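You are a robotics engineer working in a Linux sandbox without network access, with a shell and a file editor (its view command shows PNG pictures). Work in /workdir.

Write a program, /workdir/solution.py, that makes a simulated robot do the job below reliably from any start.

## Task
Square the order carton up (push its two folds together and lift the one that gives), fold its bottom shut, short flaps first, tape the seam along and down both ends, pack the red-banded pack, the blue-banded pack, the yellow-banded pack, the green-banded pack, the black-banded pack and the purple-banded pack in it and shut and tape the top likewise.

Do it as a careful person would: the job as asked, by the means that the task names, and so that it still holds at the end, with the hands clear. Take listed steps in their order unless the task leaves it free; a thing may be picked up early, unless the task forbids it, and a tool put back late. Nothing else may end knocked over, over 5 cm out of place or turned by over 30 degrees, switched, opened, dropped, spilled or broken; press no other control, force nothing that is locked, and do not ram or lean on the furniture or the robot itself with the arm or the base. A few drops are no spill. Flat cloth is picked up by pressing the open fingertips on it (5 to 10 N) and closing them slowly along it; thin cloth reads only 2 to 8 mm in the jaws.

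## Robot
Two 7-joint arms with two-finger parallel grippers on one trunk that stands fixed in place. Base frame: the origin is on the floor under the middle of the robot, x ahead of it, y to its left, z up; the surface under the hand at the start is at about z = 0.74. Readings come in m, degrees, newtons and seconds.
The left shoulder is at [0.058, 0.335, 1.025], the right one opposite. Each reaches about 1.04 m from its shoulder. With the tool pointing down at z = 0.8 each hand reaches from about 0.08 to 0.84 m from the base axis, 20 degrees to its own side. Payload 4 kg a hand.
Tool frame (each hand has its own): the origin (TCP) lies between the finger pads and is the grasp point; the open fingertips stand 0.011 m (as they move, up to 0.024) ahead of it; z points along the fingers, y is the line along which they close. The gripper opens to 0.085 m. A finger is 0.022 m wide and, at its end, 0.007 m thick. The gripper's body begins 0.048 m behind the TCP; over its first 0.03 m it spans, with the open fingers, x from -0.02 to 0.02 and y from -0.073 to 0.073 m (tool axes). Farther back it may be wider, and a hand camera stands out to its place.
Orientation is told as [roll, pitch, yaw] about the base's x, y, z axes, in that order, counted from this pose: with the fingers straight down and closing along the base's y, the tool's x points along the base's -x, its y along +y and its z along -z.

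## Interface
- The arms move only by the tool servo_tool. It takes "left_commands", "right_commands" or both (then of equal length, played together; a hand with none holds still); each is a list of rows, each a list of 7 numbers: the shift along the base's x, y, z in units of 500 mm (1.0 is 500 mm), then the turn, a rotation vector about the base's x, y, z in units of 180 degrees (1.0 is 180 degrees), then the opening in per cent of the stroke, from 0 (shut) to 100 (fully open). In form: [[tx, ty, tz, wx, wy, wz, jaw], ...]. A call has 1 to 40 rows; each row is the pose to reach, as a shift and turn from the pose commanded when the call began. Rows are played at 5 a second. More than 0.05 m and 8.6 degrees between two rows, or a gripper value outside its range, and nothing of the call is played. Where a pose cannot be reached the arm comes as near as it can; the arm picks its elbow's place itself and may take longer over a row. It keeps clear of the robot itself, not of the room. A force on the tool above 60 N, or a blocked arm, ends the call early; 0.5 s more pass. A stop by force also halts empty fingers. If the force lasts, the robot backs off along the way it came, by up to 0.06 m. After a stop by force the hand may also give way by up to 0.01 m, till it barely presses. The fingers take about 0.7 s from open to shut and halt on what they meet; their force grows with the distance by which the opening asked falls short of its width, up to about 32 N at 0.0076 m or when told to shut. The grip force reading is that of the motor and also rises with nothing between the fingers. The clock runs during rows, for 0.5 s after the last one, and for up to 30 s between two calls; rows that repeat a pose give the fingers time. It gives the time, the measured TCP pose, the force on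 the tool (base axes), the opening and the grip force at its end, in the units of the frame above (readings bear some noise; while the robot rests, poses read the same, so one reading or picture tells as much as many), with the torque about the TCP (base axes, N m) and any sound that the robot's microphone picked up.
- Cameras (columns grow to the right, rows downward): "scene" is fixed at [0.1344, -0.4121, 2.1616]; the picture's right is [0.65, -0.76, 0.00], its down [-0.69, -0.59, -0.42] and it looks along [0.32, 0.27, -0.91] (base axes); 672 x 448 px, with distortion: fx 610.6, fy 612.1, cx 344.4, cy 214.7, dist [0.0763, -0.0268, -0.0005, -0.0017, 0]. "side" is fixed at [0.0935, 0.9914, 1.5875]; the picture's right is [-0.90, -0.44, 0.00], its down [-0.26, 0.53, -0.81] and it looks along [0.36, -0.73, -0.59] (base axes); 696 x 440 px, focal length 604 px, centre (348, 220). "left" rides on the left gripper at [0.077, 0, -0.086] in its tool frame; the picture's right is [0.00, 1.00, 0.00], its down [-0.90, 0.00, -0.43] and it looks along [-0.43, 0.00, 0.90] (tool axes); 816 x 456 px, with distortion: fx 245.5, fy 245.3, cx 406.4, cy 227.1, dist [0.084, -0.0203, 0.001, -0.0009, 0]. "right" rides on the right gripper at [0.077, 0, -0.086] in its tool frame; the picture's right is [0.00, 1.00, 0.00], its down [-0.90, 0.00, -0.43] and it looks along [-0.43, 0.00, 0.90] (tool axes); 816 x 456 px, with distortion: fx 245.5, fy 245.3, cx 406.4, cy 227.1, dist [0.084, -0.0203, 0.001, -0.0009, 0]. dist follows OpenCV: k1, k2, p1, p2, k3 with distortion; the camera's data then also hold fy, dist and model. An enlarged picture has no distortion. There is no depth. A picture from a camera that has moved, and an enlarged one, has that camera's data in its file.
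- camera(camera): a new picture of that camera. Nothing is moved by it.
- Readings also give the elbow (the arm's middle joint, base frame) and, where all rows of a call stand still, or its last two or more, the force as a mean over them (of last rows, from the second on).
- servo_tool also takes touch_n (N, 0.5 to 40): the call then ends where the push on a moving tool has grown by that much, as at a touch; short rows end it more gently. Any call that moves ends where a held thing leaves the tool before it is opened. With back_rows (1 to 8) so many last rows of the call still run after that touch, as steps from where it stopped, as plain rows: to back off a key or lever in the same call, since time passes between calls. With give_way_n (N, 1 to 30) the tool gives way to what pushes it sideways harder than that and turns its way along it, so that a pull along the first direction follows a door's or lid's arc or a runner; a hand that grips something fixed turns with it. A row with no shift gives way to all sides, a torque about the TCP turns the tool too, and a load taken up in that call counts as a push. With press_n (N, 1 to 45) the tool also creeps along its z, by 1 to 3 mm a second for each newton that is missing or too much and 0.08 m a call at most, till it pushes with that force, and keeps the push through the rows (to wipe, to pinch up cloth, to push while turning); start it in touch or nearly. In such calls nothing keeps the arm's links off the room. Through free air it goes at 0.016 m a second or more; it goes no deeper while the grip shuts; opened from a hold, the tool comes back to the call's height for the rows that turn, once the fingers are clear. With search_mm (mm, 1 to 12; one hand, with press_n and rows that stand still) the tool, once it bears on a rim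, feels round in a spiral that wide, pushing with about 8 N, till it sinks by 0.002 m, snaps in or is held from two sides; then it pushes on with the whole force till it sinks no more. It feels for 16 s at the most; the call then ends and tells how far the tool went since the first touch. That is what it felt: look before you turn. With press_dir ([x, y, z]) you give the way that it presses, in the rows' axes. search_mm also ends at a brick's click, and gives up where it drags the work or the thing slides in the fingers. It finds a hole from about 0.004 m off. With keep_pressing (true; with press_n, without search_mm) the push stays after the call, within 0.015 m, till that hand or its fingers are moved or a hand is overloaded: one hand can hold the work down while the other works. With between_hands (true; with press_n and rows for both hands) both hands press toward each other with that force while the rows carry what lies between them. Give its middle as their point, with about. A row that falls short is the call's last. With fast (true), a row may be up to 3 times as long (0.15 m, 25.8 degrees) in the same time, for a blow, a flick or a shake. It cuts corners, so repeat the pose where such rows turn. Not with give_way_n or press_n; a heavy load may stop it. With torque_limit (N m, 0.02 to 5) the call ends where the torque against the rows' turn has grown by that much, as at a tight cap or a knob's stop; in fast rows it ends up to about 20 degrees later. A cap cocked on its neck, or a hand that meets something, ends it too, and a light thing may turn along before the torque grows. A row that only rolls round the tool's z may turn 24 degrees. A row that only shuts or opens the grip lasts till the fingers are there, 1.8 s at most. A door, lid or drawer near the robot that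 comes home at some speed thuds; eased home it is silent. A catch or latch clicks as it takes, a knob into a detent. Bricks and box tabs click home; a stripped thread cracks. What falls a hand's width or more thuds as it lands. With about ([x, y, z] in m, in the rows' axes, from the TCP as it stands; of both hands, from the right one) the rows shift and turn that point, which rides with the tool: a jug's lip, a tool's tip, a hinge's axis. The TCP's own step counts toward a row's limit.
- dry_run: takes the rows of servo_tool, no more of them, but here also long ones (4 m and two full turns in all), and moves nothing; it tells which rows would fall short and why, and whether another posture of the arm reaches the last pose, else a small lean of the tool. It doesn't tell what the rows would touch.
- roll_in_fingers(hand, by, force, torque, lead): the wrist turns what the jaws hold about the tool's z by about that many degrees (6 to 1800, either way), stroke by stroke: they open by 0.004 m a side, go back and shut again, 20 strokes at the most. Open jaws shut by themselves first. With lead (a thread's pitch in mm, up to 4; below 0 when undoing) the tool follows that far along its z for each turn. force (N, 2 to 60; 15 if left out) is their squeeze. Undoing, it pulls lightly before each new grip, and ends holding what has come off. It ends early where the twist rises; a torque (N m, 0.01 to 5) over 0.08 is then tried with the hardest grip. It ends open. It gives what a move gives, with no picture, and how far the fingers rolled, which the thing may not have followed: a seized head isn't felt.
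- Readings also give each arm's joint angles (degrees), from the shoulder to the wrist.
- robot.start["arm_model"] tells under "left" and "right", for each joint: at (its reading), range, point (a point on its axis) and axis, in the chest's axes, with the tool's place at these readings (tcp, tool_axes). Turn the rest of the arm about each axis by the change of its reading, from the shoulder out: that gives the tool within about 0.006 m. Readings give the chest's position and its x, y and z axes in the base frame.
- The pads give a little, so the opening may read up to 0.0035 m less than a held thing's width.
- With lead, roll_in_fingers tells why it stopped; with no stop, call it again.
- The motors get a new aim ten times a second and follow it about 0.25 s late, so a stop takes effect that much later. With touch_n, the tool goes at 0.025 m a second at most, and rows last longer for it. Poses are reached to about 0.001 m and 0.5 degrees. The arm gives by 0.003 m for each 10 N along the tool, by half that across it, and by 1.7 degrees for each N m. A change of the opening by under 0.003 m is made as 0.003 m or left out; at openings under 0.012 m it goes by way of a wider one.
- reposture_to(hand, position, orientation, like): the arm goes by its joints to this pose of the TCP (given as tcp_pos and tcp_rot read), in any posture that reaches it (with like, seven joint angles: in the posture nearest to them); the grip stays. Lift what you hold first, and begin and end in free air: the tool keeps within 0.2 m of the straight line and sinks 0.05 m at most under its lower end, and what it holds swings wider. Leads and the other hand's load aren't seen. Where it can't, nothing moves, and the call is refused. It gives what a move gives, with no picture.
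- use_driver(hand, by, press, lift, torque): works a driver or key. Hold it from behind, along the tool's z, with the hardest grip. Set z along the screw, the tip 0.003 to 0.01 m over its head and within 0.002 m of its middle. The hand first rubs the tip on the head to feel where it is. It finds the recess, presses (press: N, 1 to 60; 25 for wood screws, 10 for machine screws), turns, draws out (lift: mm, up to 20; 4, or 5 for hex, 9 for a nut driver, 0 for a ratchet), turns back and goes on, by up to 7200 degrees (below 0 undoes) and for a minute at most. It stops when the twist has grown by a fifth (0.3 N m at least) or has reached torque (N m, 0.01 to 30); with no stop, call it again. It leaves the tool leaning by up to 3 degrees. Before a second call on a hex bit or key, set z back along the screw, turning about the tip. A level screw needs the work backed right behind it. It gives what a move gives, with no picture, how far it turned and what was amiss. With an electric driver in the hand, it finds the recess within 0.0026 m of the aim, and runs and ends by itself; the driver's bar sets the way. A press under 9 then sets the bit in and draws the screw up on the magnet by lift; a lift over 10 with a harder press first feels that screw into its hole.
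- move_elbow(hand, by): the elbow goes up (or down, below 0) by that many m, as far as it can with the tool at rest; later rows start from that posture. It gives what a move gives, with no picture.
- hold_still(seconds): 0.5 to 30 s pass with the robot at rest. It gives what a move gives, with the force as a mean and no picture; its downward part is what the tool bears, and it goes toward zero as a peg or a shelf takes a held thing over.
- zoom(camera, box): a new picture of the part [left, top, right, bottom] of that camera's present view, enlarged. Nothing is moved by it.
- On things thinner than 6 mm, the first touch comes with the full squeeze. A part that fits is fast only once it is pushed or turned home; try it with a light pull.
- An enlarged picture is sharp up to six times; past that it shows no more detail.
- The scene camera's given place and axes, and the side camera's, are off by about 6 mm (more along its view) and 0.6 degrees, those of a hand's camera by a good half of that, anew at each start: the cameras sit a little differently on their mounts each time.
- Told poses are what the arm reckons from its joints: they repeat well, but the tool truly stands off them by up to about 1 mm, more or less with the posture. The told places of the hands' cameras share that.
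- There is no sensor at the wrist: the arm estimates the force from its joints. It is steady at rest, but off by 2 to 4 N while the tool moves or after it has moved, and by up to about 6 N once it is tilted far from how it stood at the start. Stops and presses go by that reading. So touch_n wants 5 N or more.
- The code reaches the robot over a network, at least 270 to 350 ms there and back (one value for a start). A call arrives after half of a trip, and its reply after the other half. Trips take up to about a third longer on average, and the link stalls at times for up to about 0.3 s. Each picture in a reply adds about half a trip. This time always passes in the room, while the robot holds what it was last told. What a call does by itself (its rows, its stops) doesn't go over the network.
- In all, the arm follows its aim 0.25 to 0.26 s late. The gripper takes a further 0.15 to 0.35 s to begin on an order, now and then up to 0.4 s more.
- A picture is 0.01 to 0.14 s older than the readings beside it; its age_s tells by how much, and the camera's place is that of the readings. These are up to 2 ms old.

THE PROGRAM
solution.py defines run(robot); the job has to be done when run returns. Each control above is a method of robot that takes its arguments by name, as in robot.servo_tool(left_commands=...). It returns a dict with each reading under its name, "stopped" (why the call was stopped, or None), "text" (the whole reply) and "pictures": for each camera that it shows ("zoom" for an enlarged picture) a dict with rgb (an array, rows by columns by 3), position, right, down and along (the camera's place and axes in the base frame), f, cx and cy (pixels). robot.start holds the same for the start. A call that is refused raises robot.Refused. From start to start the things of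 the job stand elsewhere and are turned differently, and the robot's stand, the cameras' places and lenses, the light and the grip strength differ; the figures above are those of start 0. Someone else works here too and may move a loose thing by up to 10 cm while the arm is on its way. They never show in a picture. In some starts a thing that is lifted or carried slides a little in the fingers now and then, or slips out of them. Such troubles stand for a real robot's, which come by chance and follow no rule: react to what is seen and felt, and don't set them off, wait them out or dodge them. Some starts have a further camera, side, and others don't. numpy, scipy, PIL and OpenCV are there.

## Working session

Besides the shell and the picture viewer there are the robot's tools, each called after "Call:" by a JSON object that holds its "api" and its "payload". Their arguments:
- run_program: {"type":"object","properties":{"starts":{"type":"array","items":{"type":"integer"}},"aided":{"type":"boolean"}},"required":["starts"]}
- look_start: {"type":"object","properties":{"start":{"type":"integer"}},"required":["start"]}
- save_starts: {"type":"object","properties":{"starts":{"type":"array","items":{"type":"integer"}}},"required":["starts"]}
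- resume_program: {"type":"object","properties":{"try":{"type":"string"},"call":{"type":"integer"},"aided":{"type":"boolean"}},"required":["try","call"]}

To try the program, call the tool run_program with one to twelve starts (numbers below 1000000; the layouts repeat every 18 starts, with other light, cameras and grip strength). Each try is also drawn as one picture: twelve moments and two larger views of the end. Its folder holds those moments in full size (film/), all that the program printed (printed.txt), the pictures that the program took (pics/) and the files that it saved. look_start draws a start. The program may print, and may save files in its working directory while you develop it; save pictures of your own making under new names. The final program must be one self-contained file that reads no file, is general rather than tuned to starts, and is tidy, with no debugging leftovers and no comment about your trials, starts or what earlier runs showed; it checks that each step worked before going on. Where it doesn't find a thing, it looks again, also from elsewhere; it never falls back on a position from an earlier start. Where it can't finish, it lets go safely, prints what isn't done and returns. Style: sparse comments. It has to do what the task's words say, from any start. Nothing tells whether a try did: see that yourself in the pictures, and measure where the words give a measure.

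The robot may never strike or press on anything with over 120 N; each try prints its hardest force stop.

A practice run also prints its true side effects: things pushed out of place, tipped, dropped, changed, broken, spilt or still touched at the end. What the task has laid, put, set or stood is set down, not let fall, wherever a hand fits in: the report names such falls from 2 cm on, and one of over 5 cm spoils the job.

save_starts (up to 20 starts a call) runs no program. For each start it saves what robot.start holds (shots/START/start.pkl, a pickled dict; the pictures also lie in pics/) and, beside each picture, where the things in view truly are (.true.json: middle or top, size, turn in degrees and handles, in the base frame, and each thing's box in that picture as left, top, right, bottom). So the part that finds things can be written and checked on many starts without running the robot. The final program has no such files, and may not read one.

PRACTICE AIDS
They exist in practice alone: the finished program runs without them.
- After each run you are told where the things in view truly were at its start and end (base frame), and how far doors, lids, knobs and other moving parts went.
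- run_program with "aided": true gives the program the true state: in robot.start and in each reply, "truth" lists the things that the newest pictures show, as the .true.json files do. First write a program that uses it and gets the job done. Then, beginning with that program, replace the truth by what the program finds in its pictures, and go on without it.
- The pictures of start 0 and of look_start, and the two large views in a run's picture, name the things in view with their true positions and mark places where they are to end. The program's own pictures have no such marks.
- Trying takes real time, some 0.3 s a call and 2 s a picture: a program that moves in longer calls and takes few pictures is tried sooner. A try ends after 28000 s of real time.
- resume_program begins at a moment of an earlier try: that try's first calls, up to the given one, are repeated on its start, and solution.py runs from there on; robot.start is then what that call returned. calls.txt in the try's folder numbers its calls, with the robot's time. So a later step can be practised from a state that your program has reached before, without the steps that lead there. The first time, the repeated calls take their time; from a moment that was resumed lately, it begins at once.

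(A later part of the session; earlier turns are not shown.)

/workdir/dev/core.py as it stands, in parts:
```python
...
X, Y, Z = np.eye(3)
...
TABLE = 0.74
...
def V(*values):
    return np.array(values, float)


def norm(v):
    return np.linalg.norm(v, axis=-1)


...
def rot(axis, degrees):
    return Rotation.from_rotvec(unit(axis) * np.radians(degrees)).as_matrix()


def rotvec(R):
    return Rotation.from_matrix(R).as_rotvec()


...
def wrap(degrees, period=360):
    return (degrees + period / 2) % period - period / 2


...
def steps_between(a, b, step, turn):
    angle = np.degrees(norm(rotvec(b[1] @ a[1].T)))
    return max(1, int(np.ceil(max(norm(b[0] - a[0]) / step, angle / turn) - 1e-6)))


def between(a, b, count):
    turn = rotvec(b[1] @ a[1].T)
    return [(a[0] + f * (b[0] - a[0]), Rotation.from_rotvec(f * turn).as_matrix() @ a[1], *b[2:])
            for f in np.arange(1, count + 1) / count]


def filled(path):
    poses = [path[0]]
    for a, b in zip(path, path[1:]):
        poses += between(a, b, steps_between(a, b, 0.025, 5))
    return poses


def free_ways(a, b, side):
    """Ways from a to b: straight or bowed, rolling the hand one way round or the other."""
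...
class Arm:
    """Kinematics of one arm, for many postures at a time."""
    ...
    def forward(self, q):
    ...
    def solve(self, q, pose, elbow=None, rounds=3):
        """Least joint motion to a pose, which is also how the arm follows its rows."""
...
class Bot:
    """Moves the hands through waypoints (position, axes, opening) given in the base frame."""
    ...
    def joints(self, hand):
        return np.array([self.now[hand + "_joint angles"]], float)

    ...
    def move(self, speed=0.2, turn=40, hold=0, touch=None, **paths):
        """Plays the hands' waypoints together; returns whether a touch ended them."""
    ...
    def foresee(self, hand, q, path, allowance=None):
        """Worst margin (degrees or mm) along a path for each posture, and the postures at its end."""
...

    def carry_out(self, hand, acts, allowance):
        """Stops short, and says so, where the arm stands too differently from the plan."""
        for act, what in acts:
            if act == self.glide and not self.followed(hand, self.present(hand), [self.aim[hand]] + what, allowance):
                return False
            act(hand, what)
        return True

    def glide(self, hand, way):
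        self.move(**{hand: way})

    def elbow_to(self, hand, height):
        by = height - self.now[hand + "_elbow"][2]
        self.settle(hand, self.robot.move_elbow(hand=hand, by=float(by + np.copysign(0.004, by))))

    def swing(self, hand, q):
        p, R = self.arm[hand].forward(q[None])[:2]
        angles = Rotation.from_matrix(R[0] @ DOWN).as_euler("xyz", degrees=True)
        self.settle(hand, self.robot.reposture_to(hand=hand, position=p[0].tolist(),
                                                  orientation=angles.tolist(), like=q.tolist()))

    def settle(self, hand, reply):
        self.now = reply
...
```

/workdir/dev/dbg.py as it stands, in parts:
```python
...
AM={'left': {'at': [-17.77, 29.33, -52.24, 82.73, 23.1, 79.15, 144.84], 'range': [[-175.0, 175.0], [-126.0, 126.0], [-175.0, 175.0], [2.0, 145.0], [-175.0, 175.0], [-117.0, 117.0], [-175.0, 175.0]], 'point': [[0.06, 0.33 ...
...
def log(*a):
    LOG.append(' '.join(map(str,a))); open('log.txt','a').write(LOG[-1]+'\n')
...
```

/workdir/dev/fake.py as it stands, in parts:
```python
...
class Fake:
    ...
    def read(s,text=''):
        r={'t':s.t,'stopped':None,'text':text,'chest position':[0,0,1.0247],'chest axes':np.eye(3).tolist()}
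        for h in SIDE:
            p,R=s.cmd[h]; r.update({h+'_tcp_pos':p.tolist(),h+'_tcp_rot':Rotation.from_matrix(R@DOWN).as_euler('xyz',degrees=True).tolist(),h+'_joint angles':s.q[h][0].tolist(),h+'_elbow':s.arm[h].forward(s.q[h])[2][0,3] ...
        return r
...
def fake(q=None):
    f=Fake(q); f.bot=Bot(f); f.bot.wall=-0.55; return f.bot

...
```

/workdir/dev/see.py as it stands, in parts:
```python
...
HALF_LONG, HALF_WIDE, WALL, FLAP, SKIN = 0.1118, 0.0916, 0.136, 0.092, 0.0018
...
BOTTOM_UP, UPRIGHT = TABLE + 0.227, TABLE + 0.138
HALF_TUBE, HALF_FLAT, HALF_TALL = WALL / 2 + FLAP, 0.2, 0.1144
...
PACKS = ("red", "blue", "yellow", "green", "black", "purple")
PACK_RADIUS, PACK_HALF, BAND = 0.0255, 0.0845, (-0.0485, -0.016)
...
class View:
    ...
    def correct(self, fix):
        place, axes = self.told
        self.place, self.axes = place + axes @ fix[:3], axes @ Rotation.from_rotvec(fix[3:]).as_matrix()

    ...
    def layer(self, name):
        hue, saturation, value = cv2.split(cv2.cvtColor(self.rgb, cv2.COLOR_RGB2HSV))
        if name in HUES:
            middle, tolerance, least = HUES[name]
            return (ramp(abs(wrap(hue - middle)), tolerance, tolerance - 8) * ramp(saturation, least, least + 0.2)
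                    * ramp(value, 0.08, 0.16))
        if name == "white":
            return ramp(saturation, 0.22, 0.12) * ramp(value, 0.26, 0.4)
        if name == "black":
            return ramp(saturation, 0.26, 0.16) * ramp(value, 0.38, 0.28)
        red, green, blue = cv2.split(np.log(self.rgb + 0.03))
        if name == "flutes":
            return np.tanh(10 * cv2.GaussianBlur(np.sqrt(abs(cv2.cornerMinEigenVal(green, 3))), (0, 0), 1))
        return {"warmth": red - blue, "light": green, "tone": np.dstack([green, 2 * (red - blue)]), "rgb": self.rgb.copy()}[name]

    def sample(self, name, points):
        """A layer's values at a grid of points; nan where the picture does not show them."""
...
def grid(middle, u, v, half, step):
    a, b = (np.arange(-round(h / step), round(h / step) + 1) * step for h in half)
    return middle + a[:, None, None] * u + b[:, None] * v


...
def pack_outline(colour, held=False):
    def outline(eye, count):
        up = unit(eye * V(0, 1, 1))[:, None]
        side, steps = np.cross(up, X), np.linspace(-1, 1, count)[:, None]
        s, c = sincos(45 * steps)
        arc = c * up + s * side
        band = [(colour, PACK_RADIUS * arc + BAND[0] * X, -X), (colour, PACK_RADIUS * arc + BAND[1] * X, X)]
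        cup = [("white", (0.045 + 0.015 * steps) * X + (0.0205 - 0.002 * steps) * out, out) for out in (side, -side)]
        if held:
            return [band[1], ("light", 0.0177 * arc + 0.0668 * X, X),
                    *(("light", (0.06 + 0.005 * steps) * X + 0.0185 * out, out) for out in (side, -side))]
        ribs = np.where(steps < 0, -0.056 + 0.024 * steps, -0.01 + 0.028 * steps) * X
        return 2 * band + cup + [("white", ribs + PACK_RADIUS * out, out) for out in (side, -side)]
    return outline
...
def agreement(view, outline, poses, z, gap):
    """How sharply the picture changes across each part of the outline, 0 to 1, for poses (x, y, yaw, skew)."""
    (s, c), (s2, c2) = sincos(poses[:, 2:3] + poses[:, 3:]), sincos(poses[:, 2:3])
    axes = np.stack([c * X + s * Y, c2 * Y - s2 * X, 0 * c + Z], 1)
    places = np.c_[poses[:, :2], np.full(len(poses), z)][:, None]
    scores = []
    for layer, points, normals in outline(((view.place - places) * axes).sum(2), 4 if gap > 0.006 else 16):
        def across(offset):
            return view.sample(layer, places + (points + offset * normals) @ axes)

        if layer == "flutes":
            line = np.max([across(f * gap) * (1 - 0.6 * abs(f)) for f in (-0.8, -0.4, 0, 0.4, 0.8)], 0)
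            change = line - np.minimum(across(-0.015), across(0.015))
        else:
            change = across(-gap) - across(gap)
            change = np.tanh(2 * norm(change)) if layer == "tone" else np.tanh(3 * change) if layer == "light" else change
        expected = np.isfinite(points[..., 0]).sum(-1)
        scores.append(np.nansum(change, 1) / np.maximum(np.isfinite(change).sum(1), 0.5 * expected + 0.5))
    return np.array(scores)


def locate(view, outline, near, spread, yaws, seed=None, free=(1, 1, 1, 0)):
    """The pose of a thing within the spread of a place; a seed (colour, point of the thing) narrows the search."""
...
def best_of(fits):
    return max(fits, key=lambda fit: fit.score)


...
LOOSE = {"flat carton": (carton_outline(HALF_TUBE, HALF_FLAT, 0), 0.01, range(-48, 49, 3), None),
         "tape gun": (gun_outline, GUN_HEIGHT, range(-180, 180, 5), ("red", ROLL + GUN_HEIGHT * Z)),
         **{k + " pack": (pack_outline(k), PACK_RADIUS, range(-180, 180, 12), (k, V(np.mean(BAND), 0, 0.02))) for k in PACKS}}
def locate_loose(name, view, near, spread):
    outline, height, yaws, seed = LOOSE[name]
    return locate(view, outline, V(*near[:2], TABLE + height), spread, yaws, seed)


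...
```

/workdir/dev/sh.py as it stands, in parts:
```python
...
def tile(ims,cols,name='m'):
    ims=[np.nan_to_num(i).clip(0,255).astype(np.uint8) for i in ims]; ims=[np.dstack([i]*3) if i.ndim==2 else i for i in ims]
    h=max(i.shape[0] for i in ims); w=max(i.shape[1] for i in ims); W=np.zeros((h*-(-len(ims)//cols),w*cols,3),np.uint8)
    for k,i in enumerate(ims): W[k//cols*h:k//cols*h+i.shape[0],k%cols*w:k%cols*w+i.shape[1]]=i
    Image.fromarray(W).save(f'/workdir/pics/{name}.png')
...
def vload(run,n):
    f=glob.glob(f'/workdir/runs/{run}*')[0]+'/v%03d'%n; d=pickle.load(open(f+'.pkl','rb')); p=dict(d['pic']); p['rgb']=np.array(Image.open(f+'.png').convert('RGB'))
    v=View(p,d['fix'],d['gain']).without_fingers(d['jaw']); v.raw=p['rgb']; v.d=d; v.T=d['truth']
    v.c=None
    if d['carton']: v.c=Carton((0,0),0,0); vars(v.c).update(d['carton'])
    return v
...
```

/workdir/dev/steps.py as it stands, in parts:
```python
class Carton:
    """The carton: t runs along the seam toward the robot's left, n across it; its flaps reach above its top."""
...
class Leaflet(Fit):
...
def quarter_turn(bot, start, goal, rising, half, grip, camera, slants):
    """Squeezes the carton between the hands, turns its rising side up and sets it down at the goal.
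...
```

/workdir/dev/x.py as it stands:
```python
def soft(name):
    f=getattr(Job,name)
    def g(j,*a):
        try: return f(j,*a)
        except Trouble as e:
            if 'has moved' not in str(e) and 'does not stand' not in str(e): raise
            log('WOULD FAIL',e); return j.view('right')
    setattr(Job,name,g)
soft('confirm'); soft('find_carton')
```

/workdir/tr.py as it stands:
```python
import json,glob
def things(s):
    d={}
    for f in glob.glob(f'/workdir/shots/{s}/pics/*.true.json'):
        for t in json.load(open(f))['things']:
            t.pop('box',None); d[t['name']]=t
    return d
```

```bash
cd /workdir; cat > dev/e1.py <<'E'
exec(open('dev/sh.py').read())
import base64
i,n,wall,am,d=pickle.loads(base64.b64decode(open('runs/061_start19/state6.txt').read()))
A=Arm(am['right'],V(0,0,1.0247),np.eye(3))
J=json.load(open('runs/061_start19/joints.json'))
for k in list(range(160,182)):
    q=np.array([J[k-1]['right']]); p,R,pts,_=A.forward(q)
    print(k,q[0],'tcp',p[0],'elbow',pts[0,3],'wrist',pts[0,5])
print(A.points[:2])
E
python3 dev/e1.py; ls shots | head -30; ls runs/061_start19 | grep -v '^v\|^state'
```

```text
160 [ 36.4  38.  -30.5  41.7  27.   97.9 -55.2] tcp [0.486 0.077 1.129] elbow [ 0.27  -0.183  1.358] wrist [0.432 0.076 1.434]
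161 [ 38.5  37.1 -23.9  42.   22.6  97.  -53.4] tcp [0.486 0.076 1.129] elbow [ 0.261 -0.178  1.362] wrist [0.433 0.075 1.434]
162 [-41.3  62.9 -85.2 124.1 -60.9   6.2  44.6] tcp [0.427 0.008 1.051] elbow [ 0.332 -0.584  1.222] wrist [ 0.391 -0.29   1.128]
163 [-41.3  62.9 -85.2 124.1 -60.9   6.2  44.6] tcp [0.427 0.008 1.051] elbow [ 0.332 -0.584  1.222] wrist [ 0.391 -0.29   1.128]
164 [-41.3  63.  -85.3 124.2 -60.9   6.   44.6] tcp [0.427 0.008 1.051] elbow [ 0.332 -0.584  1.221] wrist [ 0.39  -0.289  1.128]
165 [-41.3  63.  -85.3 124.2 -60.9   6.   44.6] tcp [0.427 0.008 1.051] elbow [ 0.332 -0.584  1.221] wrist [ 0.39  -0.289  1.128]
166 [-41.3  63.  -85.3 124.2 -60.9   6.   44.6] tcp [0.427 0.008 1.051] elbow [ 0.332 -0.584  1.221] wrist [ 0.39  -0.289  1.128]
167 [-42.3  57.8 -84.9 123.  -61.5  10.2  41.4] tcp [0.427 0.008 1.071] elbow [ 0.313 -0.576  1.254] wrist [ 0.39  -0.29   1.149]
168 [-42.2  58.  -84.9 123.  -61.4  10.1  41.5] tcp [0.427 0.008 1.071] elbow [ 0.314 -0.576  1.253] wrist [ 0.39  -0.289  1.148]
169 [-42.5  12.4 -49.7  94.6   9.6  77.5  -8.9] tcp [ 0.421 -0.34   1.06 ] elbow [ 0.118 -0.393  1.437] wrist [ 0.421 -0.341  1.37 ]
170 [ 32.9  40.2 -42.1  41.1  35.4 100.2 -58. ] tcp [0.488 0.074 1.129] elbow [ 0.289 -0.19   1.349] wrist [0.435 0.075 1.434]
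171 [ 32.9  40.2 -42.1  41.1  35.4 100.2 -58. ] tcp [0.488 0.074 1.129] elbow [ 0.289 -0.19   1.349] wrist [0.435 0.075 1.434]
172 [ 32.7  40.1 -42.2  41.4  35.3  99.9 -58.1] tcp [0.488 0.074 1.128] elbow [ 0.289 -0.191  1.349] wrist [0.435 0.074 1.433]
173 [ 36.5  38.  -29.4  41.7  26.4  97.9 -54.4] tcp [0.488 0.074 1.128] elbow [ 0.27  -0.182  1.358] wrist [0.435 0.075 1.433]
174 [ 40.6  36.5 -17.2  42.   18.2  96.4 -50.8] tcp [0.488 0.074 1.129] elbow [ 0.253 -0.172  1.364] wrist [0.435 0.074 1.434]
175 [-23.   61.5 -31.8 123.6 -88.5  62.6  90.2] tcp [ 0.434 -0.02   0.954] elbow [ 0.396 -0.48   1.228] wrist [ 0.408 -0.329  0.953]
176 [-23.   61.5 -31.8 123.6 -88.5  62.6  90.2] tcp [ 0.434 -0.02   0.954] elbow [ 0.396 -0.48   1.228] wrist [ 0.408 -0.329  0.953]
177 [-23.   61.5 -31.8 123.6 -88.5  62.6  90.2] tcp [ 0.434 -0.02   0.954] elbow [ 0.396 -0.48   1.228] wrist [ 0.408 -0.329  0.953]
178 [-20.9  67.4 -30.1 120.7 -88.5  62.2  93.7] tcp [ 0.44  -0.013  0.915] elbow [ 0.419 -0.474  1.189] wrist [ 0.414 -0.321  0.915]
179 [-18.7  67.7 -31.  117.8 -89.9  61.6  91.9] tcp [0.455 0.004 0.915] elbow [ 0.426 -0.46   1.187] wrist [ 0.429 -0.305  0.914]
180 [ -9.   47.2 -21.2  90.6 -55.1  48.9 -60.1] tcp [ 0.595 -0.045  0.917] elbow [ 0.362 -0.384  1.312] wrist [ 0.574 -0.296  1.097]
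181 [-12.   42.7 -20.   90.4 -53.1  54.7 -62.7] tcp [ 0.591 -0.076  0.956] elbow [ 0.336 -0.395  1.335] wrist [ 0.569 -0.328  1.135]
[[ 0.06  -0.33   0.896]
 [ 0.059 -0.335  1.025]]
0
1
10
11
12
13
14
15
16
17
2
3
4
5
6
7
8
9
calls.txt
film
film.png
joints.json
log.txt
pics
printed.txt
solution.py
t163.json
t163.png
t267.json
t267.png
t436.json
t436.png
```

View /workdir/runs/061_start19/t163.png

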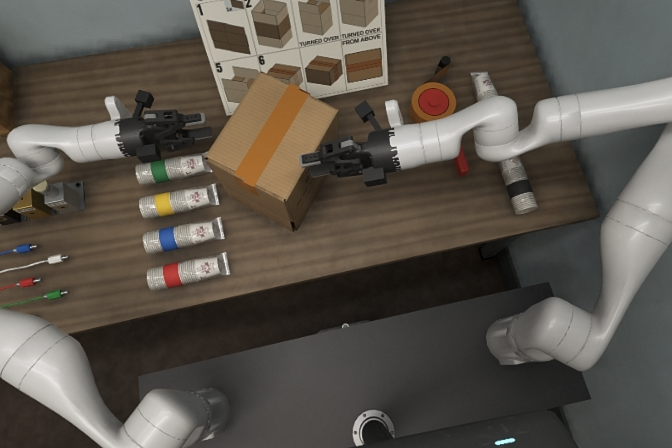

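```bash
cd /workdir; cat > dev/e1.py <<'E'
exec(open('dev/sh.py').read())
import base64
i,n,wall,am,d=pickle.loads(base64.b64decode(open('runs/061_start19/state6.txt').read()))
A=Arm(am['right'],V(0,0,1.0247),np.eye(3))
J=json.load(open('runs/061_start19/joints.json'))
def P(k):
    q=np.array([J[k-1]['right']]); p,R,pts,_=A.forward(q); return (p[0],R[0],60)
for k in (161,174):
  for wi,way in enumerate(free_ways(P(k),P(175),-1)[:2]):
    q=np.array([J[k-1]['right']]); print('from',k,'way',wi)
    for s,pose in enumerate(filled([P(k)]+way)):
        q,miss=A.solve(q,pose); pts=A.forward(q)[2]
        if s%3==0 and (wi==0): print(s,q[0].round(),pose[0],'elbow',pts[0,3], 'ang to 162 %.0f'%np.degrees(norm(rotvec(pose[1]@P(162)[1].T))))
    print('end',q[0].round())
E
python3 dev/e1.py
```

```text
from 161 way 0
0 [ 39.  37. -24.  42.  23.  97. -53.] [0.486 0.076 1.129] elbow [ 0.261 -0.178  1.362] ang to 162 75
3 [ 27.  28. -29.  64.  14.  75. -53.] [0.479 0.064 1.107] elbow [ 0.235 -0.249  1.399] ang to 162 64
6 [ 14.  22. -33.  81.   4.  56. -46.] [0.473 0.052 1.085] elbow [ 0.21  -0.299  1.417] ang to 162 53
9 [ -1.  20. -42.  96. -11.  40. -31.] [0.466 0.04  1.063] elbow [ 0.199 -0.34   1.422] ang to 162 41
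12 [-19.  25. -56. 107. -26.  27. -11.] [0.46  0.028 1.041] elbow [ 0.222 -0.395  1.408] ang to 162 30
15 [-32.  41. -72. 116. -32.  13.   5.] [0.453 0.016 1.02 ] elbow [ 0.285 -0.484  1.345] ang to 162 19
18 [-38.  62. -80. 123. -28.   3.  15.] [0.447 0.004 0.998] elbow [ 0.343 -0.568  1.226] ang to 162 8
21 [-42.  82. -82. 125. -22.   2.  22.] [ 0.44  -0.008  0.976] elbow [ 0.361 -0.617  1.089] ang to 162 4
24 [-46.  99. -80. 123. -16.   8.  29.] [ 0.434 -0.02   0.954] elbow [ 0.343 -0.636  0.966] ang to 162 15
end [-46.  99. -80. 123. -16.   8.  29.]
from 161 way 1
end [-45.  95. -76. 123. 138. -11. 235.]
from 174 way 0
0 [ 41.  37. -17.  42.  18.  96. -51.] [0.488 0.074 1.129] elbow [ 0.253 -0.172  1.364] ang to 162 75
3 [ 30.  27. -21.  64.  10.  75. -50.] [0.481 0.063 1.107] elbow [ 0.225 -0.241  1.401] ang to 162 64
6 [ 19.  21. -26.  81.  -1.  56. -42.] [0.474 0.051 1.085] elbow [ 0.2   -0.289  1.419] ang to 162 53
9 [  5.  18. -33.  96. -17.  41. -26.] [0.468 0.039 1.063] elbow [ 0.189 -0.326  1.425] ang to 162 42
12 [-14.  22. -47. 107. -37.  30.  -2.] [0.461 0.027 1.041] elbow [ 0.208 -0.373  1.416] ang to 162 30
15 [-30.  37. -65. 116. -51.  18.  22.] [0.454 0.015 1.019] elbow [ 0.27  -0.462  1.365] ang to 162 19
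18 [-38.  61. -78. 122. -52.   5.  37.] [0.447 0.003 0.998] elbow [ 0.34  -0.563  1.236] ang to 162 8
21 [-42.  81. -81. 125. -46.   2.  46.] [ 0.441 -0.009  0.976] elbow [ 0.361 -0.616  1.094] ang to 162 4
24 [-45.  96. -77. 123. -40.  10.  52.] [ 0.434 -0.02   0.954] elbow [ 0.348 -0.635  0.988] ang to 162 15
end [-45.  96. -77. 123. -40.  10.  52.]
from 174 way 1
end [-42.  85. -66. 123. 108. -24. 261.]
```

```bash
cd /workdir; cat > dev/e1.py <<'E'
exec(open('dev/sh.py').read())
import base64
i,n,wall,am,d=pickle.loads(base64.b64decode(open('runs/061_start19/state6.txt').read()))
A=Arm(am['right'],V(0,0,1.0247),np.eye(3))
J=json.load(open('runs/061_start19/joints.json'))
def P(k):
    q=np.array([J[k-1]['right']]); p,R,pts,_=A.forward(q); return (p[0],R[0],60)
for k in (161,173,174):
  for wi,way in list(enumerate(free_ways(P(k),P(175),-1)))[2::2]:
    q=np.array([J[k-1]['right']]); qs=[];ey=[]
    for s,pose in enumerate(filled([P(k)]+way)):
        q,miss=A.solve(q,pose); pts=A.forward(q)[2]; qs.append(q[0]); ey.append(pts[0,3,1])
        if wi==2 and k!=173 and s>9 and s%2==0: print('   ',s,q[0].round(),pose[0],pts[0,3])
    qs=np.array(qs); print('from',k,'way',wi,'end',q[0].round(),'min j2 %.1f j6 %.1f elbow y %.3f'%(abs(qs[:,1]).min(),abs(qs[:,5]).min(),min(ey)))
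E
python3 dev/e1.py; cat off; cat dev/offall.py; cat dev/fake.py | head -95
```

```text
    10 [ -3.  12. -38.  89. -21.  52. -27.] [0.445 0.036 1.154] [ 0.14  -0.34   1.438]
    12 [-12.  10. -42.  98. -37.  47. -11.] [0.44  0.028 1.141] [ 0.129 -0.352  1.439]
    14 [-21.  12. -46. 106. -53.  44.   7.] [0.436 0.02  1.125] [ 0.135 -0.366  1.437]
    16 [-27.  17. -50. 114. -67.  43.  26.] [0.432 0.012 1.106] [ 0.159 -0.39   1.429]
    18 [-31.  25. -52. 120. -78.  42.  44.] [0.43  0.004 1.084] [ 0.202 -0.426  1.409]
    20 [-33.  36. -53. 125. -87.  43.  63.] [ 0.428 -0.004  1.056] [ 0.262 -0.469  1.367]
    22 [-32.  49. -50. 126. -90.  45.  77.] [ 0.429 -0.011  1.02 ] [ 0.322 -0.502  1.306]
    24 [-31.  61. -46. 125. -88.  49.  87.] [ 0.432 -0.017  0.976] [ 0.371 -0.525  1.23 ]
from 161 way 2 end [-31.  67. -44. 123. -85.  51.  90.] min j2 10.4 j6 42.1 elbow y -0.534
from 161 way 4 end [-18.  59. -25. 124. -90.  69.  90.] min j2 2.1 j6 38.5 elbow y -0.449
from 161 way 6 end [-26.  63. -36. 124. -87.  58.  90.] min j2 7.3 j6 53.3 elbow y -0.501
from 173 way 2 end [-42.  85. -66. 123. -72.  24.  82.] min j2 12.6 j6 16.1 elbow y -0.617
from 173 way 4 end [-25.  63. -34. 124. -88.  60.  90.] min j2 2.9 j6 38.0 elbow y -0.491
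from 173 way 6 end [-33.  70. -47. 123. -84.  46.  89.] min j2 8.7 j6 45.5 elbow y -0.553
    10 [  5.  10. -29.  89. -25.  53. -24.] [0.446 0.035 1.154] [ 0.134 -0.33   1.439]
    12 [ -4.   9. -31.  98. -40.  49.  -8.] [0.441 0.027 1.141] [ 0.123 -0.34   1.441]
    14 [-11.  10. -33. 107. -56.  47.  10.] [0.437 0.019 1.125] [ 0.128 -0.349  1.44 ]
    16 [-16.  14. -35. 114. -71.  48.  28.] [0.433 0.011 1.106] [ 0.15  -0.363  1.434]
    18 [-20.  20. -36. 120. -82.  50.  46.] [0.43  0.003 1.084] [ 0.19  -0.385  1.421]
    20 [-22.  30. -36. 125. -89.  54.  63.] [ 0.428 -0.005  1.056] [ 0.249 -0.415  1.391]
    22 [-23.  42. -35. 127. -92.  58.  77.] [ 0.429 -0.012  1.02 ] [ 0.316 -0.445  1.339]
    24 [-23.  55. -33. 125. -91.  61.  87.] [ 0.432 -0.017  0.976] [ 0.374 -0.468  1.268]
from 174 way 2 end [-23.  61. -31. 124. -89.  63.  90.] min j2 9.1 j6 46.7 elbow y -0.477
from 174 way 4 end [-12.  57. -17. 124. -92.  76.  90.] min j2 1.7 j6 39.1 elbow y -0.410
from 174 way 6 end [-19.  60. -27. 124. -90.  68.  90.] min j2 6.6 j6 54.6 elbow y -0.458
#!/bin/bash
cd /workdir; export OMP_NUM_THREADS=1 OPENBLAS_NUM_THREADS=1; printf '%s\n' "$@" | xargs -P2 -n1 python3 dev/offall.py
exec(open('/workdir/dev/fake.py').read())
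import os,time
skip=[int(x) for x in os.environ.get('SKIP','').split()]
for s in map(int,sys.argv[1:]):
    j=layout(s); j.bot.robot.verbose=bool(os.environ.get('V')); t0=time.time()
    try:
        for i,(name,step) in enumerate(j.steps()):
            if i not in skip: step()
    except Trouble as e: print(s,'TROUBLE',name,str(e).replace('arm finds no clear way','')[:170],end=' ')
    r=j.bot.robot; print(s,{k:v for k,v in r.worst.items() if v[0]<{'arms':15,'hands':-16,'lim':8,'mast':20,'y':-999}[k]},'swings',len(r.swings),'t',round(r.t),'cpu %.0f'%(time.time()-t0),flush=True)
# offline kinematic robot
for f in ('core','see','steps','job','dbg'): exec(compile(open(f'/workdir/dev/{f}.py').read(),f'/workdir/dev/{f}.py','exec'))
def show(*a,**k): pass
state=pic=zoom_at=show
import traceback
class Fake:
    class Refused(Exception): pass
    def __init__(s,q=None,verbose=False):
        s.arm={h:Arm(AM[h],V(0,0,1.0247),np.eye(3)) for h in SIDE}; s.q={h:np.array([(q or {}).get(h,AM[h]['at'])],float) for h in SIDE}
        s.cmd={h:tuple(x[0] for x in s.arm[h].forward(s.q[h])[:2]) for h in SIDE}; s.jaw={h:100 for h in SIDE}; s.t=0; s.swings=[]; s.verbose=verbose
        s.n=0; s.worst={}; s.start=s.read(); s.start['arm_model']=AM; s.bot=None; s.n=0; s.start['right_elbow']=[0.25,-0.446,1.38]
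    def read(s,text=''):
        r={'t':s.t,'stopped':None,'text':text,'chest position':[0,0,1.0247],'chest axes':np.eye(3).tolist()}
        for h in SIDE:
            p,R=s.cmd[h]; r.update({h+'_tcp_pos':p.tolist(),h+'_tcp_rot':Rotation.from_matrix(R@DOWN).as_euler('xyz',degrees=True).tolist(),h+'_joint angles':s.q[h][0].tolist(),h+'_elbow':s.arm[h].forward(s.q[h])[2][0,3].tolist(),h+'_ft_force':[0,SIDE[h]*10*s.n,0],h+'_torque':[0,0,0],h+'_gripper_width':max(0.022,s.jaw[h]*0.00085),h+'_gripper_force':20})
        return r
    def where(s):
        f=[x for x in traceback.extract_stack() if 'steps.py' in x.filename or 'job.py' in x.filename and x.name not in ('look',) or x.name=='exp']; return '%s:%d'%(f[-1].name,f[-1].lineno) if f else '?'
    def note(s,k,v,x=''):
        if v<s.worst.get(k,(1e9,))[0]: s.worst[k]=(round(float(v)),s.where()+x)
    def check(s):
        B={h:s.arm[h].balls(s.q[h],s.bot.load[h] if s.bot else []) for h in SIDE}
        D=norm(B['left'][0][0][:,None]-B['right'][0][0])-B['left'][1][:,None]-B['right'][1]
        s.note('hands',1000*D.min(),' %d-%d'%np.unravel_index(D.argmin(),D.shape)); s.note('y',1000*(B['right'][0][0][:,1]-B['right'][1]).min())
        for h in SIDE:
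            s.note('lim',s.arm[h].slack(s.q[h])[0]); s.note('mast',1000*(norm(B[h][0][0][:,:2]-MAST)-0.04-B[h][1]).min())
    def servo_tool(s,**a):
        s.n+=1; c0=dict(s.cmd); H=[h for h in SIDE if h+'_commands' in a]
        for i in range(len(a[H[0]+'_commands'])):
            for h in H:
                r=V(*a[h+'_commands'][i]); pose=(c0[h][0]+0.5*r[:3],Rotation.from_rotvec(np.pi*r[3:6]).as_matrix()@c0[h][1])
                assert norm(pose[0]-s.cmd[h][0])<0.0501 and np.degrees(norm(rotvec(pose[1]@s.cmd[h][1].T)))<8.6
                s.q[h],e=s.arm[h].solve(s.q[h],pose,rounds=4); s.cmd[h]=pose; s.jaw[h]=r[6]
                if e[0]>0.003 or s.arm[h].slack(s.q[h])[0]<0: raise Trouble('FAKE %s limit at %s q=%s miss %.3f p=%s'%(h,s.where(),s.q[h][0].round(),e[0],pose[0]))
            s.t+=0.2; s.check()
        s.t+=0.9
        return s.read()
    def reposture_to(s,hand,position,orientation,like):
        s.n+=1; q0=s.q[hand]; s.cmd[hand]=(V(*position),Rotation.from_euler('xyz',orientation,degrees=True).as_matrix()@DOWN)
        for f in np.linspace(0,1,10): s.q[hand]=q0+f*(np.array([like])-q0); s.check()
        s.swings.append(hand[0]+':'+s.where()); s.t+=7
        return s.read()
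    def move_elbow(s,hand,by):
        s.n+=1; A=s.arm[hand]; z0=A.forward(s.q[hand])[2][0,3,2]; s.swings.append(hand[0]+'e:'+s.where()); s.t+=3
        for _ in range(200):
            S,E,W=A.forward(s.q[hand])[2][0,1::2]; c=[S+rot(W-S,a)@(E-S) for a in (1,-1)]; e=max(c,key=lambda e:e[2]*by)
            if abs(E[2]-z0)>=abs(by)-0.005 or (e[2]-E[2])*by<=0: break
            s.q[hand]=A.solve(s.q[hand],s.cmd[hand],e)[0]
        s.check(); return s.read()
    def hold_still(s,seconds): return s.read()
def fake(q=None):
    f=Fake(q); f.bot=Bot(f); f.bot.wall=-0.55; return f.bot

def resumed(run,call):
    import glob
    L=json.load(open(glob.glob(f'/workdir/runs/{run}*')[0]+'/joints.json')); N=len(open(glob.glob(f'/workdir/runs/{run}*')[0]+'/calls.txt').read().strip().split('\n'))
    return fake(L[call-N-1])
def begun(s):
    import pickle
    d=pickle.load(open(f'/workdir/shots/{s}/start.pkl','rb')); return fake({h:d[h+'_joint angles'] for h in SIDE})
def swing_of(A,q):
    S,E,W=A.forward(np.atleast_2d(q))[2][:,1::2].transpose(1,0,2); u=unit(W-S); up=unit(Z-u*u[:,2:]); e=E-S
    return np.degrees(np.arctan2((e*np.cross(up,u)).sum(1),(e*up).sum(1))),E
_r2=Bot.reach
def _reach2(b,hand,*paths,**kw):
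    path=paths[0] if isinstance(paths[0],list) else [paths[0]]
    import os
    b.robot.verbose=bool(os.environ.get('V')) and any(x.name in os.environ['V'].split() for x in traceback.extract_stack()); n0=len(b.robot.swings)
    if b.robot.verbose:
        A=b.arm[hand]; q=A.postures(path[0]); q=q[q[:,1]>0]; m,e=b.foresee(hand,q,path); s=swing_of(A,q)[0]
        _pp(hand[0],b.robot.where(),*['%s '%k+' '.join('%d:%d'%(s[i].round(),m[i]) for i in np.argsort(s) if m[i]>5 and round(s[i]/10)%2==0 and q[i,5]*g>0) for k,g in (('+',1),('-',-1))])
    _r2(b,hand,*paths,**kw)
    if b.robot.verbose: _pp('     ->',[x.split(':')[0] for x in b.robot.swings[n0:]],b.joints(hand)[0].round().astype(int),b.foresee(hand,b.joints(hand),path)[1][0].round().astype(int))
_pp=print
Bot.reach=_reach2

import pickle
def layout(s):
    """offline job with truth-free fake perception"""
    d=pickle.load(open('/workdir/dev/layouts.pkl','rb'))[s]; b=begun(s); b.robot.start['pictures']={h:{'rgb':np.full((2,2,3),200)} for h in SIDE}
    j=Job(b.robot); b.robot.bot=j.bot; G=globals(); Job.view=lambda j,h:None
    G['table_edges']=lambda v:d['edges']; G['mount_errors']=lambda v:j.fix
    G['locate']=lambda v,o,near,sp,yaws,**k: Fit(*d['leaflet']) if o is leaflet_outline else Fit(near,np.mean(yaws),0,1)
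    G['locate_roller']=lambda *a:Fit(V(0.004,0,0),-3,0,1); G['taped']=lambda *a:True; G['locate_held']=lambda *a:Fit(0*X,0,0,1); G['band_inside']=lambda *a:X
    G['locate_loose']=lambda n,*a:j.seen.get(n) or Fit(*d[n.split()['gun' in n]])._replace(score=1)
    G['HANDLE_WIDTHS']=G['PACK_WIDTHS']=(0,1)
    def require(c,m):
        if not c and 'do not hold' not in m: raise Trouble(m)
    G['require']=require
    return j
```

```bash
cd /workdir; cat > dev/e1.py <<'E'
exec(open('dev/sh.py').read())
import base64
i,n,wall,am,d=pickle.loads(base64.b64decode(open('runs/061_start19/state6.txt').read()))
A=Arm(am['right'],V(0,0,1.0247),np.eye(3))
J=json.load(open('runs/061_start19/joints.json'))
def P(k):
    q=np.array([J[k-1]['right']]); p,R,pts,_=A.forward(q); return (p[0],R[0],60)
q162=V(*J[161]['right'])
for k in (161,174):
  for wi in (2,3,4,6):
   way=free_ways(P(k),P(175),-1)[wi]
   for sub in (1,2,8):
    q=np.array([J[k-1]['right']]); qs=[];ey=[]; path=[P(k)]+way; poses=[]
    for a,b in zip(path,path[1:]): poses+=between(a,b,sub*steps_between(a,b,0.04,8))
    for pose in poses:
        q,miss=A.solve(q,pose); pts=A.forward(q)[2]; qs.append(q[0]); ey.append(pts[0,3,1])
    qs=np.array(qs); m=norm(qs-q162).argmin(); print('from',k,'way',wi,'sub',sub,'rows',len(poses)//sub,'end',q[0].round(),'elbow y %.3f'%min(ey),'nearest',m//sub,int(norm(qs[m]-q162)))
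E
python3 dev/e1.py; grep -n "row 15\|leant" -r runs/061_start19/printed.txt runs/061_start19/calls.txt | head; ls runs/061_start19/pics | wc -l;  ls runs/061_start19/pics | head -5
```

```text
from 161 way 2 sub 1 rows 17 end [-32.  68. -45. 123. -85.  49.  89.] elbow y -0.541 nearest 12 61
from 161 way 2 sub 2 rows 17 end [-30.  67. -43. 123. -85.  51.  90.] elbow y -0.530 nearest 12 65
from 161 way 2 sub 8 rows 17 end [-29.  66. -41. 123. -86.  53.  90.] elbow y -0.522 nearest 12 67
from 161 way 3 sub 1 rows 48 end [-45. 118. -99. 123.  77.  25. 301.] elbow y -0.629 nearest 18 112
from 161 way 3 sub 2 rows 48 end [-45. 118. -99. 123.  77.  25. 301.] elbow y -0.628 nearest 18 112
from 161 way 3 sub 8 rows 48 end [-45. 119. -99. 123.  77.  26. 301.] elbow y -0.628 nearest 19 112
from 161 way 4 sub 1 rows 16 end [-19.  60. -26. 124. -90.  68.  90.] elbow y -0.455 nearest 9 91
from 161 way 4 sub 2 rows 16 end [-18.  59. -24. 124. -90.  69.  90.] elbow y -0.446 nearest 9 94
from 161 way 4 sub 8 rows 16 end [-17.  58. -23. 124. -90.  71.  90.] elbow y -0.439 nearest 9 95
from 161 way 6 sub 1 rows 17 end [-27.  64. -37. 123. -87.  57.  90.] elbow y -0.506 nearest 13 79
from 161 way 6 sub 2 rows 17 end [-25.  63. -35. 124. -88.  59.  90.] elbow y -0.498 nearest 13 82
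from 161 way 6 sub 8 rows 17 end [-24.  62. -34. 124. -88.  61.  90.] elbow y -0.491 nearest 13 84
from 174 way 2 sub 1 rows 17 end [-23.  62. -33. 124. -88.  62.  90.] elbow y -0.483 nearest 11 82
from 174 way 2 sub 2 rows 17 end [-22.  61. -31. 124. -89.  64.  90.] elbow y -0.475 nearest 12 84
from 174 way 2 sub 8 rows 17 end [-21.  61. -29. 124. -89.  65.  90.] elbow y -0.468 nearest 12 86
from 174 way 3 sub 1 rows 48 end [-45. 118. -98. 123.  76.  25. 301.] elbow y -0.632 nearest 18 114
from 174 way 3 sub 2 rows 48 end [-45. 118. -98. 123.  76.  25. 301.] elbow y -0.632 nearest 18 114
from 174 way 3 sub 8 rows 48 end [-45. 118. -98. 123.  76.  25. 301.] elbow y -0.631 nearest 19 113
from 174 way 4 sub 1 rows 16 end [-13.  57. -18. 124. -92.  76.  90.] elbow y -0.414 nearest 9 103
from 174 way 4 sub 2 rows 16 end [-12.  57. -16. 124. -92.  77.  90.] elbow y -0.408 nearest 9 105
from 174 way 4 sub 8 rows 16 end [-11.  57. -15. 124. -92.  78.  90.] elbow y -0.403 nearest 9 106
from 174 way 6 sub 1 rows 17 end [-20.  60. -28. 124. -89.  67.  90.] elbow y -0.461 nearest 13 94
from 174 way 6 sub 2 rows 17 end [-19.  59. -26. 124. -90.  68.  90.] elbow y -0.455 nearest 13 96
from 174 way 6 sub 8 rows 17 end [-18.  59. -25. 124. -90.  69.  90.] elbow y -0.450 nearest 13 98
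230
000_left.json
000_left.png
000_right.json
000_right.png
000_scene.json
```

```bash
cd /workdir; cat > dev/e1.py <<'E'
exec(open('dev/fake.py').read())
i,n,wall,am,d=pickle.loads(base64.b64decode(open('runs/061_start19/state6.txt').read()))
AM.update(am)
L=json.load(open('runs/061_start19/joints.json'))
for k in (160,161):
    b=fake(L[k-1]); b.wall=wall
    c=Carton((0.549,0.075),50,BOTTOM_UP,0); b.things=[Leaflet(*d['leaflet']),c]
    oc=Bot.carry_out
    def co(b,hand,acts,al):
        for a,w in acts:
            print(hand,a.__name__,[x[0] for x in w][::2] if a.__name__=='glide' else w, al.T)
        r=oc(b,hand,acts,al); print(r,b.joints(hand).round()); return r
    Bot.carry_out=co
    orr=Bot.reach
    def rr(b,h,*a,**k):
        if h=='right': orr(b,h,*a,**k); raise KeyError
    Bot.reach=rr
    axes=V(c.t,c.n,Z)
    try: quarter_turn(b,c,Carton(d['spot'],85,TABLE+2*HALF_LONG+SKIN,0),X@axes,(HALF_LONG + SKIN, HALF_WIDE + SKIN, HALF_TALL),(0.04, 0.06), -X@axes, {"left": (-38, -38), "right": (35, -35)})
    except KeyError: pass
    Bot.carry_out=oc; Bot.reach=orr
E
python3 dev/e1.py
```

```text
right elbow_to 1.3632052537136847 [[0. 0. 0. 0. 0. 0.]]
right glide [array([0.4658, 0.0648, 1.1737]), array([0.4465, 0.0408, 1.1606]), array([0.4334, 0.0167, 1.1169]), array([ 0.4265, -0.0073,  1.0424])] [[0. 0. 0. 0. 0. 0.]]
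False [[ 31.  42. -51.  41.  42. 102. -61.]]
right elbow_to 1.3623885564352152 [[0. 0. 0. 0. 0. 0.]]
right glide [array([0.4658, 0.0648, 1.1737]), array([0.4465, 0.0408, 1.1606]), array([0.4334, 0.0167, 1.1169]), array([ 0.4265, -0.0073,  1.0424])] [[0. 0. 0. 0. 0. 0.]]
True [[-32.  68. -45. 124. -86.  48.  90.]]
right glide [array([ 0.4332, -0.0193,  0.9544]), array([ 0.4332, -0.0193,  0.9544]), array([ 0.4332, -0.0193,  0.9544]), array([ 0.4332, -0.0193,  0.9544])] [[6.0252 0.     0.     0.     0.     0.    ]]
right elbow_to 1.2122554492886517 [[6.0252 0.     0.     0.     0.     0.    ]]
True [[-27.  64. -38. 124. -88.  56.  91.]]
right glide [array([0.466 , 0.0641, 1.1732]), array([0.4467, 0.0403, 1.1603]), array([0.4336, 0.0165, 1.1167]), array([ 0.4265, -0.0074,  1.0424])] [[0. 0. 0. 0. 0. 0.]]
right elbow_to 1.2192390892464455 [[0. 0. 0. 0. 0. 0.]]
True [[-25.  63. -36. 124. -88.  59.  91.]]
```

```bash
cd /workdir; python3 - <<'E'
import re
s=open('dev/core.py').read()
old=s[s.index('    def carry_out'):s.index('    def elbow_to')]
new='''    def carry_out(self, hand, acts, allowance):
        """Stops short, and says so, where the arm stands too differently from the plan."""
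        for act, what in acts:
            if act != self.glide:
                act(hand, what)
            elif not self.glide(hand, what, allowance):
                return False
        return True

    def glide(self, hand, way, allowance):
        """Goes bit by bit where a slightly different posture would not get through."""
        while way:
            postures = self.joints(hand) + np.outer((0, 10, -10), np.arange(7) == 2)
            margins = self.foresee(hand, postures, [self.aim[hand]] + way, allowance)[0]
            if margins[0] <= 0:
                return False
            count = len(way) if margins.min() > -10 or len(filled([self.aim[hand]] + way)) < 10 else 2
            self.move(**{hand: way[:count]})
            way = way[count:]
        return True

'''
open('dev/core.py','w').write(s.replace(old,new))
E
: > dev/x.py
cat > dev/e2.py <<'E'
exec(open('dev/sh.py').read())
import re
ims=[]
for run in ('061_start22','061_start25','061_start19','061_start36'):
    L=open(f'runs/{run}/log.txt').read(); done=set()
    for n,k,sc in re.findall(r'see #(\d+) l:(red|blue|yellow|green|black|purple) .*?\((-?\d+)\)',L):
        if k in done: continue
        done.add(k); v=vload(run,int(n)); g=v.T[k+'-banded pack']
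        f=locate_loose(k+' pack',v,V(*g['centre']),0.1)
        parts=agreement(v,pack_outline(k),V(*f.place[:2],f.yaw,0)[None],f.place[2],0.004)[2:,0]
        ax=rot(Z,f.yaw)@X; G=grid(f.place+0.02*Z,np.cross(Z,ax),ax,(0.045,0.11),0.001); im=v.sample('rgb',G); hsv=cv2.cvtColor(np.nan_to_num(im),cv2.COLOR_RGB2HSV)
        m=lambda a,b:np.median(hsv[35:55,a:b].reshape(-1,3),0).round(2)
        print(run[-2:],n,k[:4],sc,(parts*100).astype(int),'band',m(68,88),'white',m(100,128))
        ims.append(im*255)
tile(ims,6)
E
python3 dev/e2.py
```

```text
22 186 red 78 [100 100  93  91  67  69] band [0.85 0.64 0.55] white [237.52   0.01   0.54]
22 204 blue 89 [100 100  98  83  93  82] band [219.57   0.65   0.66] white [230.66   0.01   0.55]
22 224 yell 87 [99 98 93 81 88 83] band [49.17  0.63  0.74] white [231.25   0.01   0.62]
22 241 gree 71 [100 100  92  55  70  80] band [139.92   0.47   0.35] white [215.4    0.02   0.5 ]
22 263 blac 35 [71 77 98 72 13 39] band [228.59   0.05   0.14] white [86.21  0.01  0.45]
22 344 purp 40 [100 100  99  58  81   0] band [266.68   0.53   0.36] white [166.71   0.02   0.39]
25 188 red 34 [100 100   0   0  66  94] band [0.74 0.62 0.72] white [256.24   0.01   0.69]
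25 238 blue 40 [100 100  88   2  84  65] band [219.03   0.63   0.73] white [236.5    0.01   0.72]
25 264 yell 36 [100  99  95  -7  92  75] band [50.69  0.61  0.77] white [238.49   0.01   0.65]
25 395 gree 85 [100 100  82  90  82  78] band [138.86   0.46   0.36] white [212.77   0.01   0.53]
25 428 blac 69 [ 99 100  82  94  53  62] band [227.18   0.07   0.2 ] white [187.99   0.01   0.61]
25 448 purp 63 [100 100  89  97  94  40] band [266.16   0.54   0.42] white [198.57   0.03   0.49]
19 211 red 44 [100 100  73   6  95  45] band [0.57 0.64 0.69] white [241.28   0.01   0.71]
19 234 blue 42 [100 100  90   0  94  71] band [220.19   0.65   0.72] white [237.74   0.01   0.73]
19 258 yell 46 [97 98 93  9 98 74] band [48.18  0.63  0.87] white [236.33   0.01   0.73]
19 339 gree 93 [100 100  93  94  97  89] band [138.76   0.48   0.47] white [232.95   0.01   0.66]
19 361 blac 55 [85 99 98 85 85 36] band [229.02   0.03   0.16] white [148.97   0.01   0.52]
19 381 purp 57 [100 100  98  83  73  22] band [267.17   0.52   0.43] white [157.71   0.02   0.48]
36 178 red 52 [100 100  57  30  95  27] band [0.65 0.63 0.62] white [226.46   0.02   0.64]
36 196 blue 60 [100 100  95  35  79  79] band [219.31   0.66   0.61] white [225.23   0.02   0.6 ]
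36 214 yell 56 [100  99  81  26  98  57] band [50.43  0.61  0.81] white [226.07   0.02   0.69]
36 231 gree 72 [100 100  98  61  69  83] band [141.48   0.47   0.44] white [224.86   0.02   0.61]
36 251 blac 57 [95 89 90 81 38 41] band [221.08   0.08   0.16] white [209.88   0.02   0.51]
36 269 purp 58 [100 100  95  80  32  60] band [265.03   0.53   0.43] white [205.18   0.03   0.46]
```

View /workdir/pics/m.png

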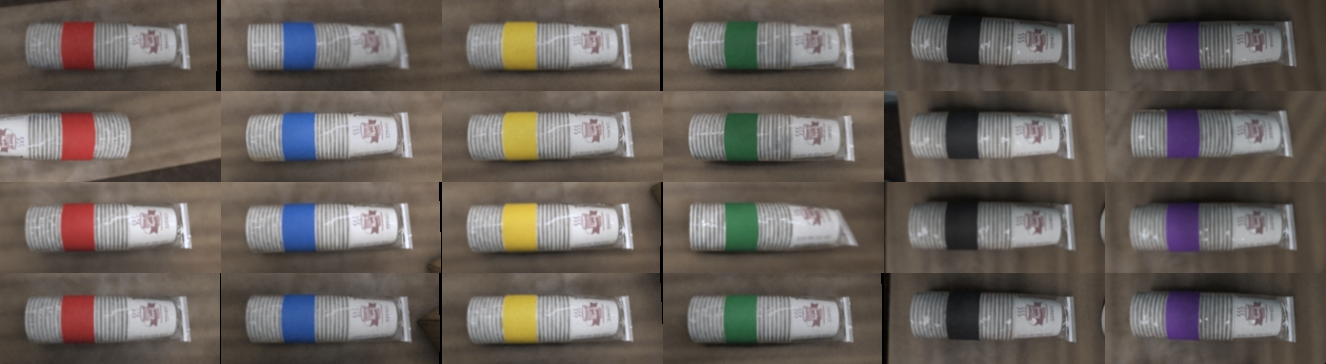

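```bash
cd /workdir; cat > dev/bp.py <<'E'
# pack benchmark
exec(open('dev/sh.py').read())
import re,os
from multiprocessing import Pool
exec(os.environ.get('PRE',''))
jobs=[]
for d in sorted(glob.glob('runs/06[01]*')):
    run=d[5:]; L=open(d+'/log.txt').read()
    ns=sorted(int(f[-7:-4]) for f in glob.glob(d+'/v*.pkl'))
    if run[:3]=='060': jobs+=[(run,tuple(ns[:8]),k,'survey') for k in PACKS]
    else:
        cnt={}
        for n,k in re.findall(r'see #(\d+) l:(red|blue|yellow|green|black|purple)',L):
            by=pickle.load(open(d+'/v%03d.pkl'%int(n),'rb'))['by'].split()[1]; cnt[k,by]=cnt.get((k,by),0)+1
            if cnt[k,by]<=(1 if by=='find' else 6): jobs.append((run,(int(n),),k,by))
            if cnt[k,by]<=(1 if by=='find' else 3): jobs+=[(run,(int(n),),kk,'other') for kk in ('black','red') if kk!=k]
        jobs+=[(run,(int(n),),k,'confirm') for n,k in re.findall(r'see #(\d+) c:(red|blue|yellow|green|black|purple)',L)]
def one(a):
    run,ns,k,by=a; vs=[vload(run,n) for n in ns]
    if by=='survey':
        import base64; d=pickle.loads(base64.b64decode(open(f'runs/{run}/state1.txt').read()))[4]
        for v in vs: v.correct(d['fix'][v.d['hand']])
    g=vs[-1].T[k+'-banded pack']; P=V(*g['centre']); v=vs[0]
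    mid=v.place+v.axes[:,2]*(TABLE-v.place[2])/v.axes[2,2]
    if by=='survey': f=best_of(locate_loose(k+' pack',v,d['table'],(0.35,0.65)) for v in vs)
    elif by=='confirm': f=locate(v,LOOSE[k+' pack'][0],V(*P[:2],TABLE+PACK_RADIUS),0.01,[g['yaw']-90])
    else: f=locate_loose(k+' pack',v,P if by=='find' else mid,0.2 if by=='find' else 0.3)
    e=norm((f.place-P)[:2])*1000; y=abs(wrap(f.yaw-g['yaw']+90))
    return by,run[-2:],ns[0],k[:4],int(100*f.score),e,y
R=Pool(2).map(one,jobs)
for by in ('survey','find','confirm','search','other'):
    r=[x for x in R if x[0]==by]; ok=[x for x in r if x[5]<20 and x[6]<15]; bad=sorted([x for x in r if x not in ok],key=lambda x:-x[4])
    print(by,len(ok),'ok: low',[(x[3],x[4]) for x in sorted(ok,key=lambda x:x[4])[:5]],'med',np.median([x[4] for x in ok]),'err max %.1f %.1f'%(max(x[5] for x in ok),max(x[6] for x in ok)),'| bad',len(bad),[(*x[1:5],int(x[5])) for x in bad[:4]])
E
export OMP_NUM_THREADS=1 OPENBLAS_NUM_THREADS=1; time python3 dev/bp.py
python3 - <<'E'
s=open('/workdir/dev/see.py').read()
s=s.replace('''cup = [("white", (0.045''','''cup = [("pale", (0.045''').replace('''[("white", ribs + PACK_RADIUS''','''[("pale", ribs + PACK_RADIUS''')
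s=s.replace('''"light": green, "tone"''','''"light": green, "pale": blue, "tone"''').replace('''if layer == "light" else change''','''if layer in ("light", "pale") else change''')
open('/workdir/dev/see.py','w').write(s)
E
python3 dev/bp.py
```

```text
survey 31 ok: low [('blac', 33), ('purp', 42), ('blac', 49), ('blac', 55), ('yell', 56)] med 72.0 err max 4.0 1.4 | bad 5 [('19', 1, 'gree', 78, 63), ('22', 1, 'blue', 69, 65), ('33', 1, 'blue', 68, 73), ('33', 1, 'gree', 60, 71)]
find 23 ok: low [('yell', 37), ('blac', 39), ('purp', 40), ('blue', 41), ('blue', 41)] med 57.0 err max 4.1 3.0 | bad 1 [('25', 188, 'red', 34, 63)]
confirm 26 ok: low [('blue', 34), ('blue', 35), ('blac', 36), ('purp', 38), ('blue', 38)] med 51.0 err max 2.6 1.8 | bad 1 [('19', 324, 'yell', 12, 25)]
search 21 ok: low [('blue', 42), ('red', 42), ('red', 44), ('blac', 45), ('red', 45)] med 52.0 err max 3.4 2.1 | bad 14 [('19', 281, 'yell', 43, 1), ('19', 283, 'yell', 37, 1), ('19', 287, 'yell', 28, 33), ('19', 285, 'yell', 24, 3)]
other 2 ok: low [('red', 22), ('red', 26)] med 24.0 err max 9.7 12.6 | bad 71 [('36', 178, 'blac', 32, 778), ('25', 193, 'blac', 31, 1068), ('36', 196, 'blac', 30, 784), ('36', 214, 'blac', 29, 787)]
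survey 36 ok: low [('purp', 43), ('blac', 85), ('red', 87), ('red', 89), ('red', 91)] med 95.0 err max 3.2 1.9 | bad 0 []
find 24 ok: low [('blac', 70), ('blac', 82), ('red', 85), ('purp', 85), ('red', 86)] med 89.0 err max 2.9 1.9 | bad 0 []
confirm 26 ok: low [('blac', 53), ('blac', 56), ('purp', 62), ('red', 68), ('blac', 69)] med 77.5 err max 3.2 2.0 | bad 1 [('19', 324, 'yell', 15, 24)]
search 21 ok: low [('red', 75), ('yell', 82), ('red', 88), ('red', 90), ('red', 90)] med 94.0 err max 2.6 1.9 | bad 14 [('19', 281, 'yell', 79, 0), ('19', 283, 'yell', 76, 0), ('19', 287, 'yell', 48, 32), ('19', 285, 'yell', 32, 1)]
other 1 ok: low [('red', 27)] med 27.0 err max 3.9 9.1 | bad 72 [('19', 236, 'blac', 38, 415), ('36', 251, 'red', 38, 453), ('25', 240, 'blac', 37, 1070), ('25', 193, 'blac', 35, 1070)]
real	0m29.227s
user	0m53.322s
sys	0m1.128s
```

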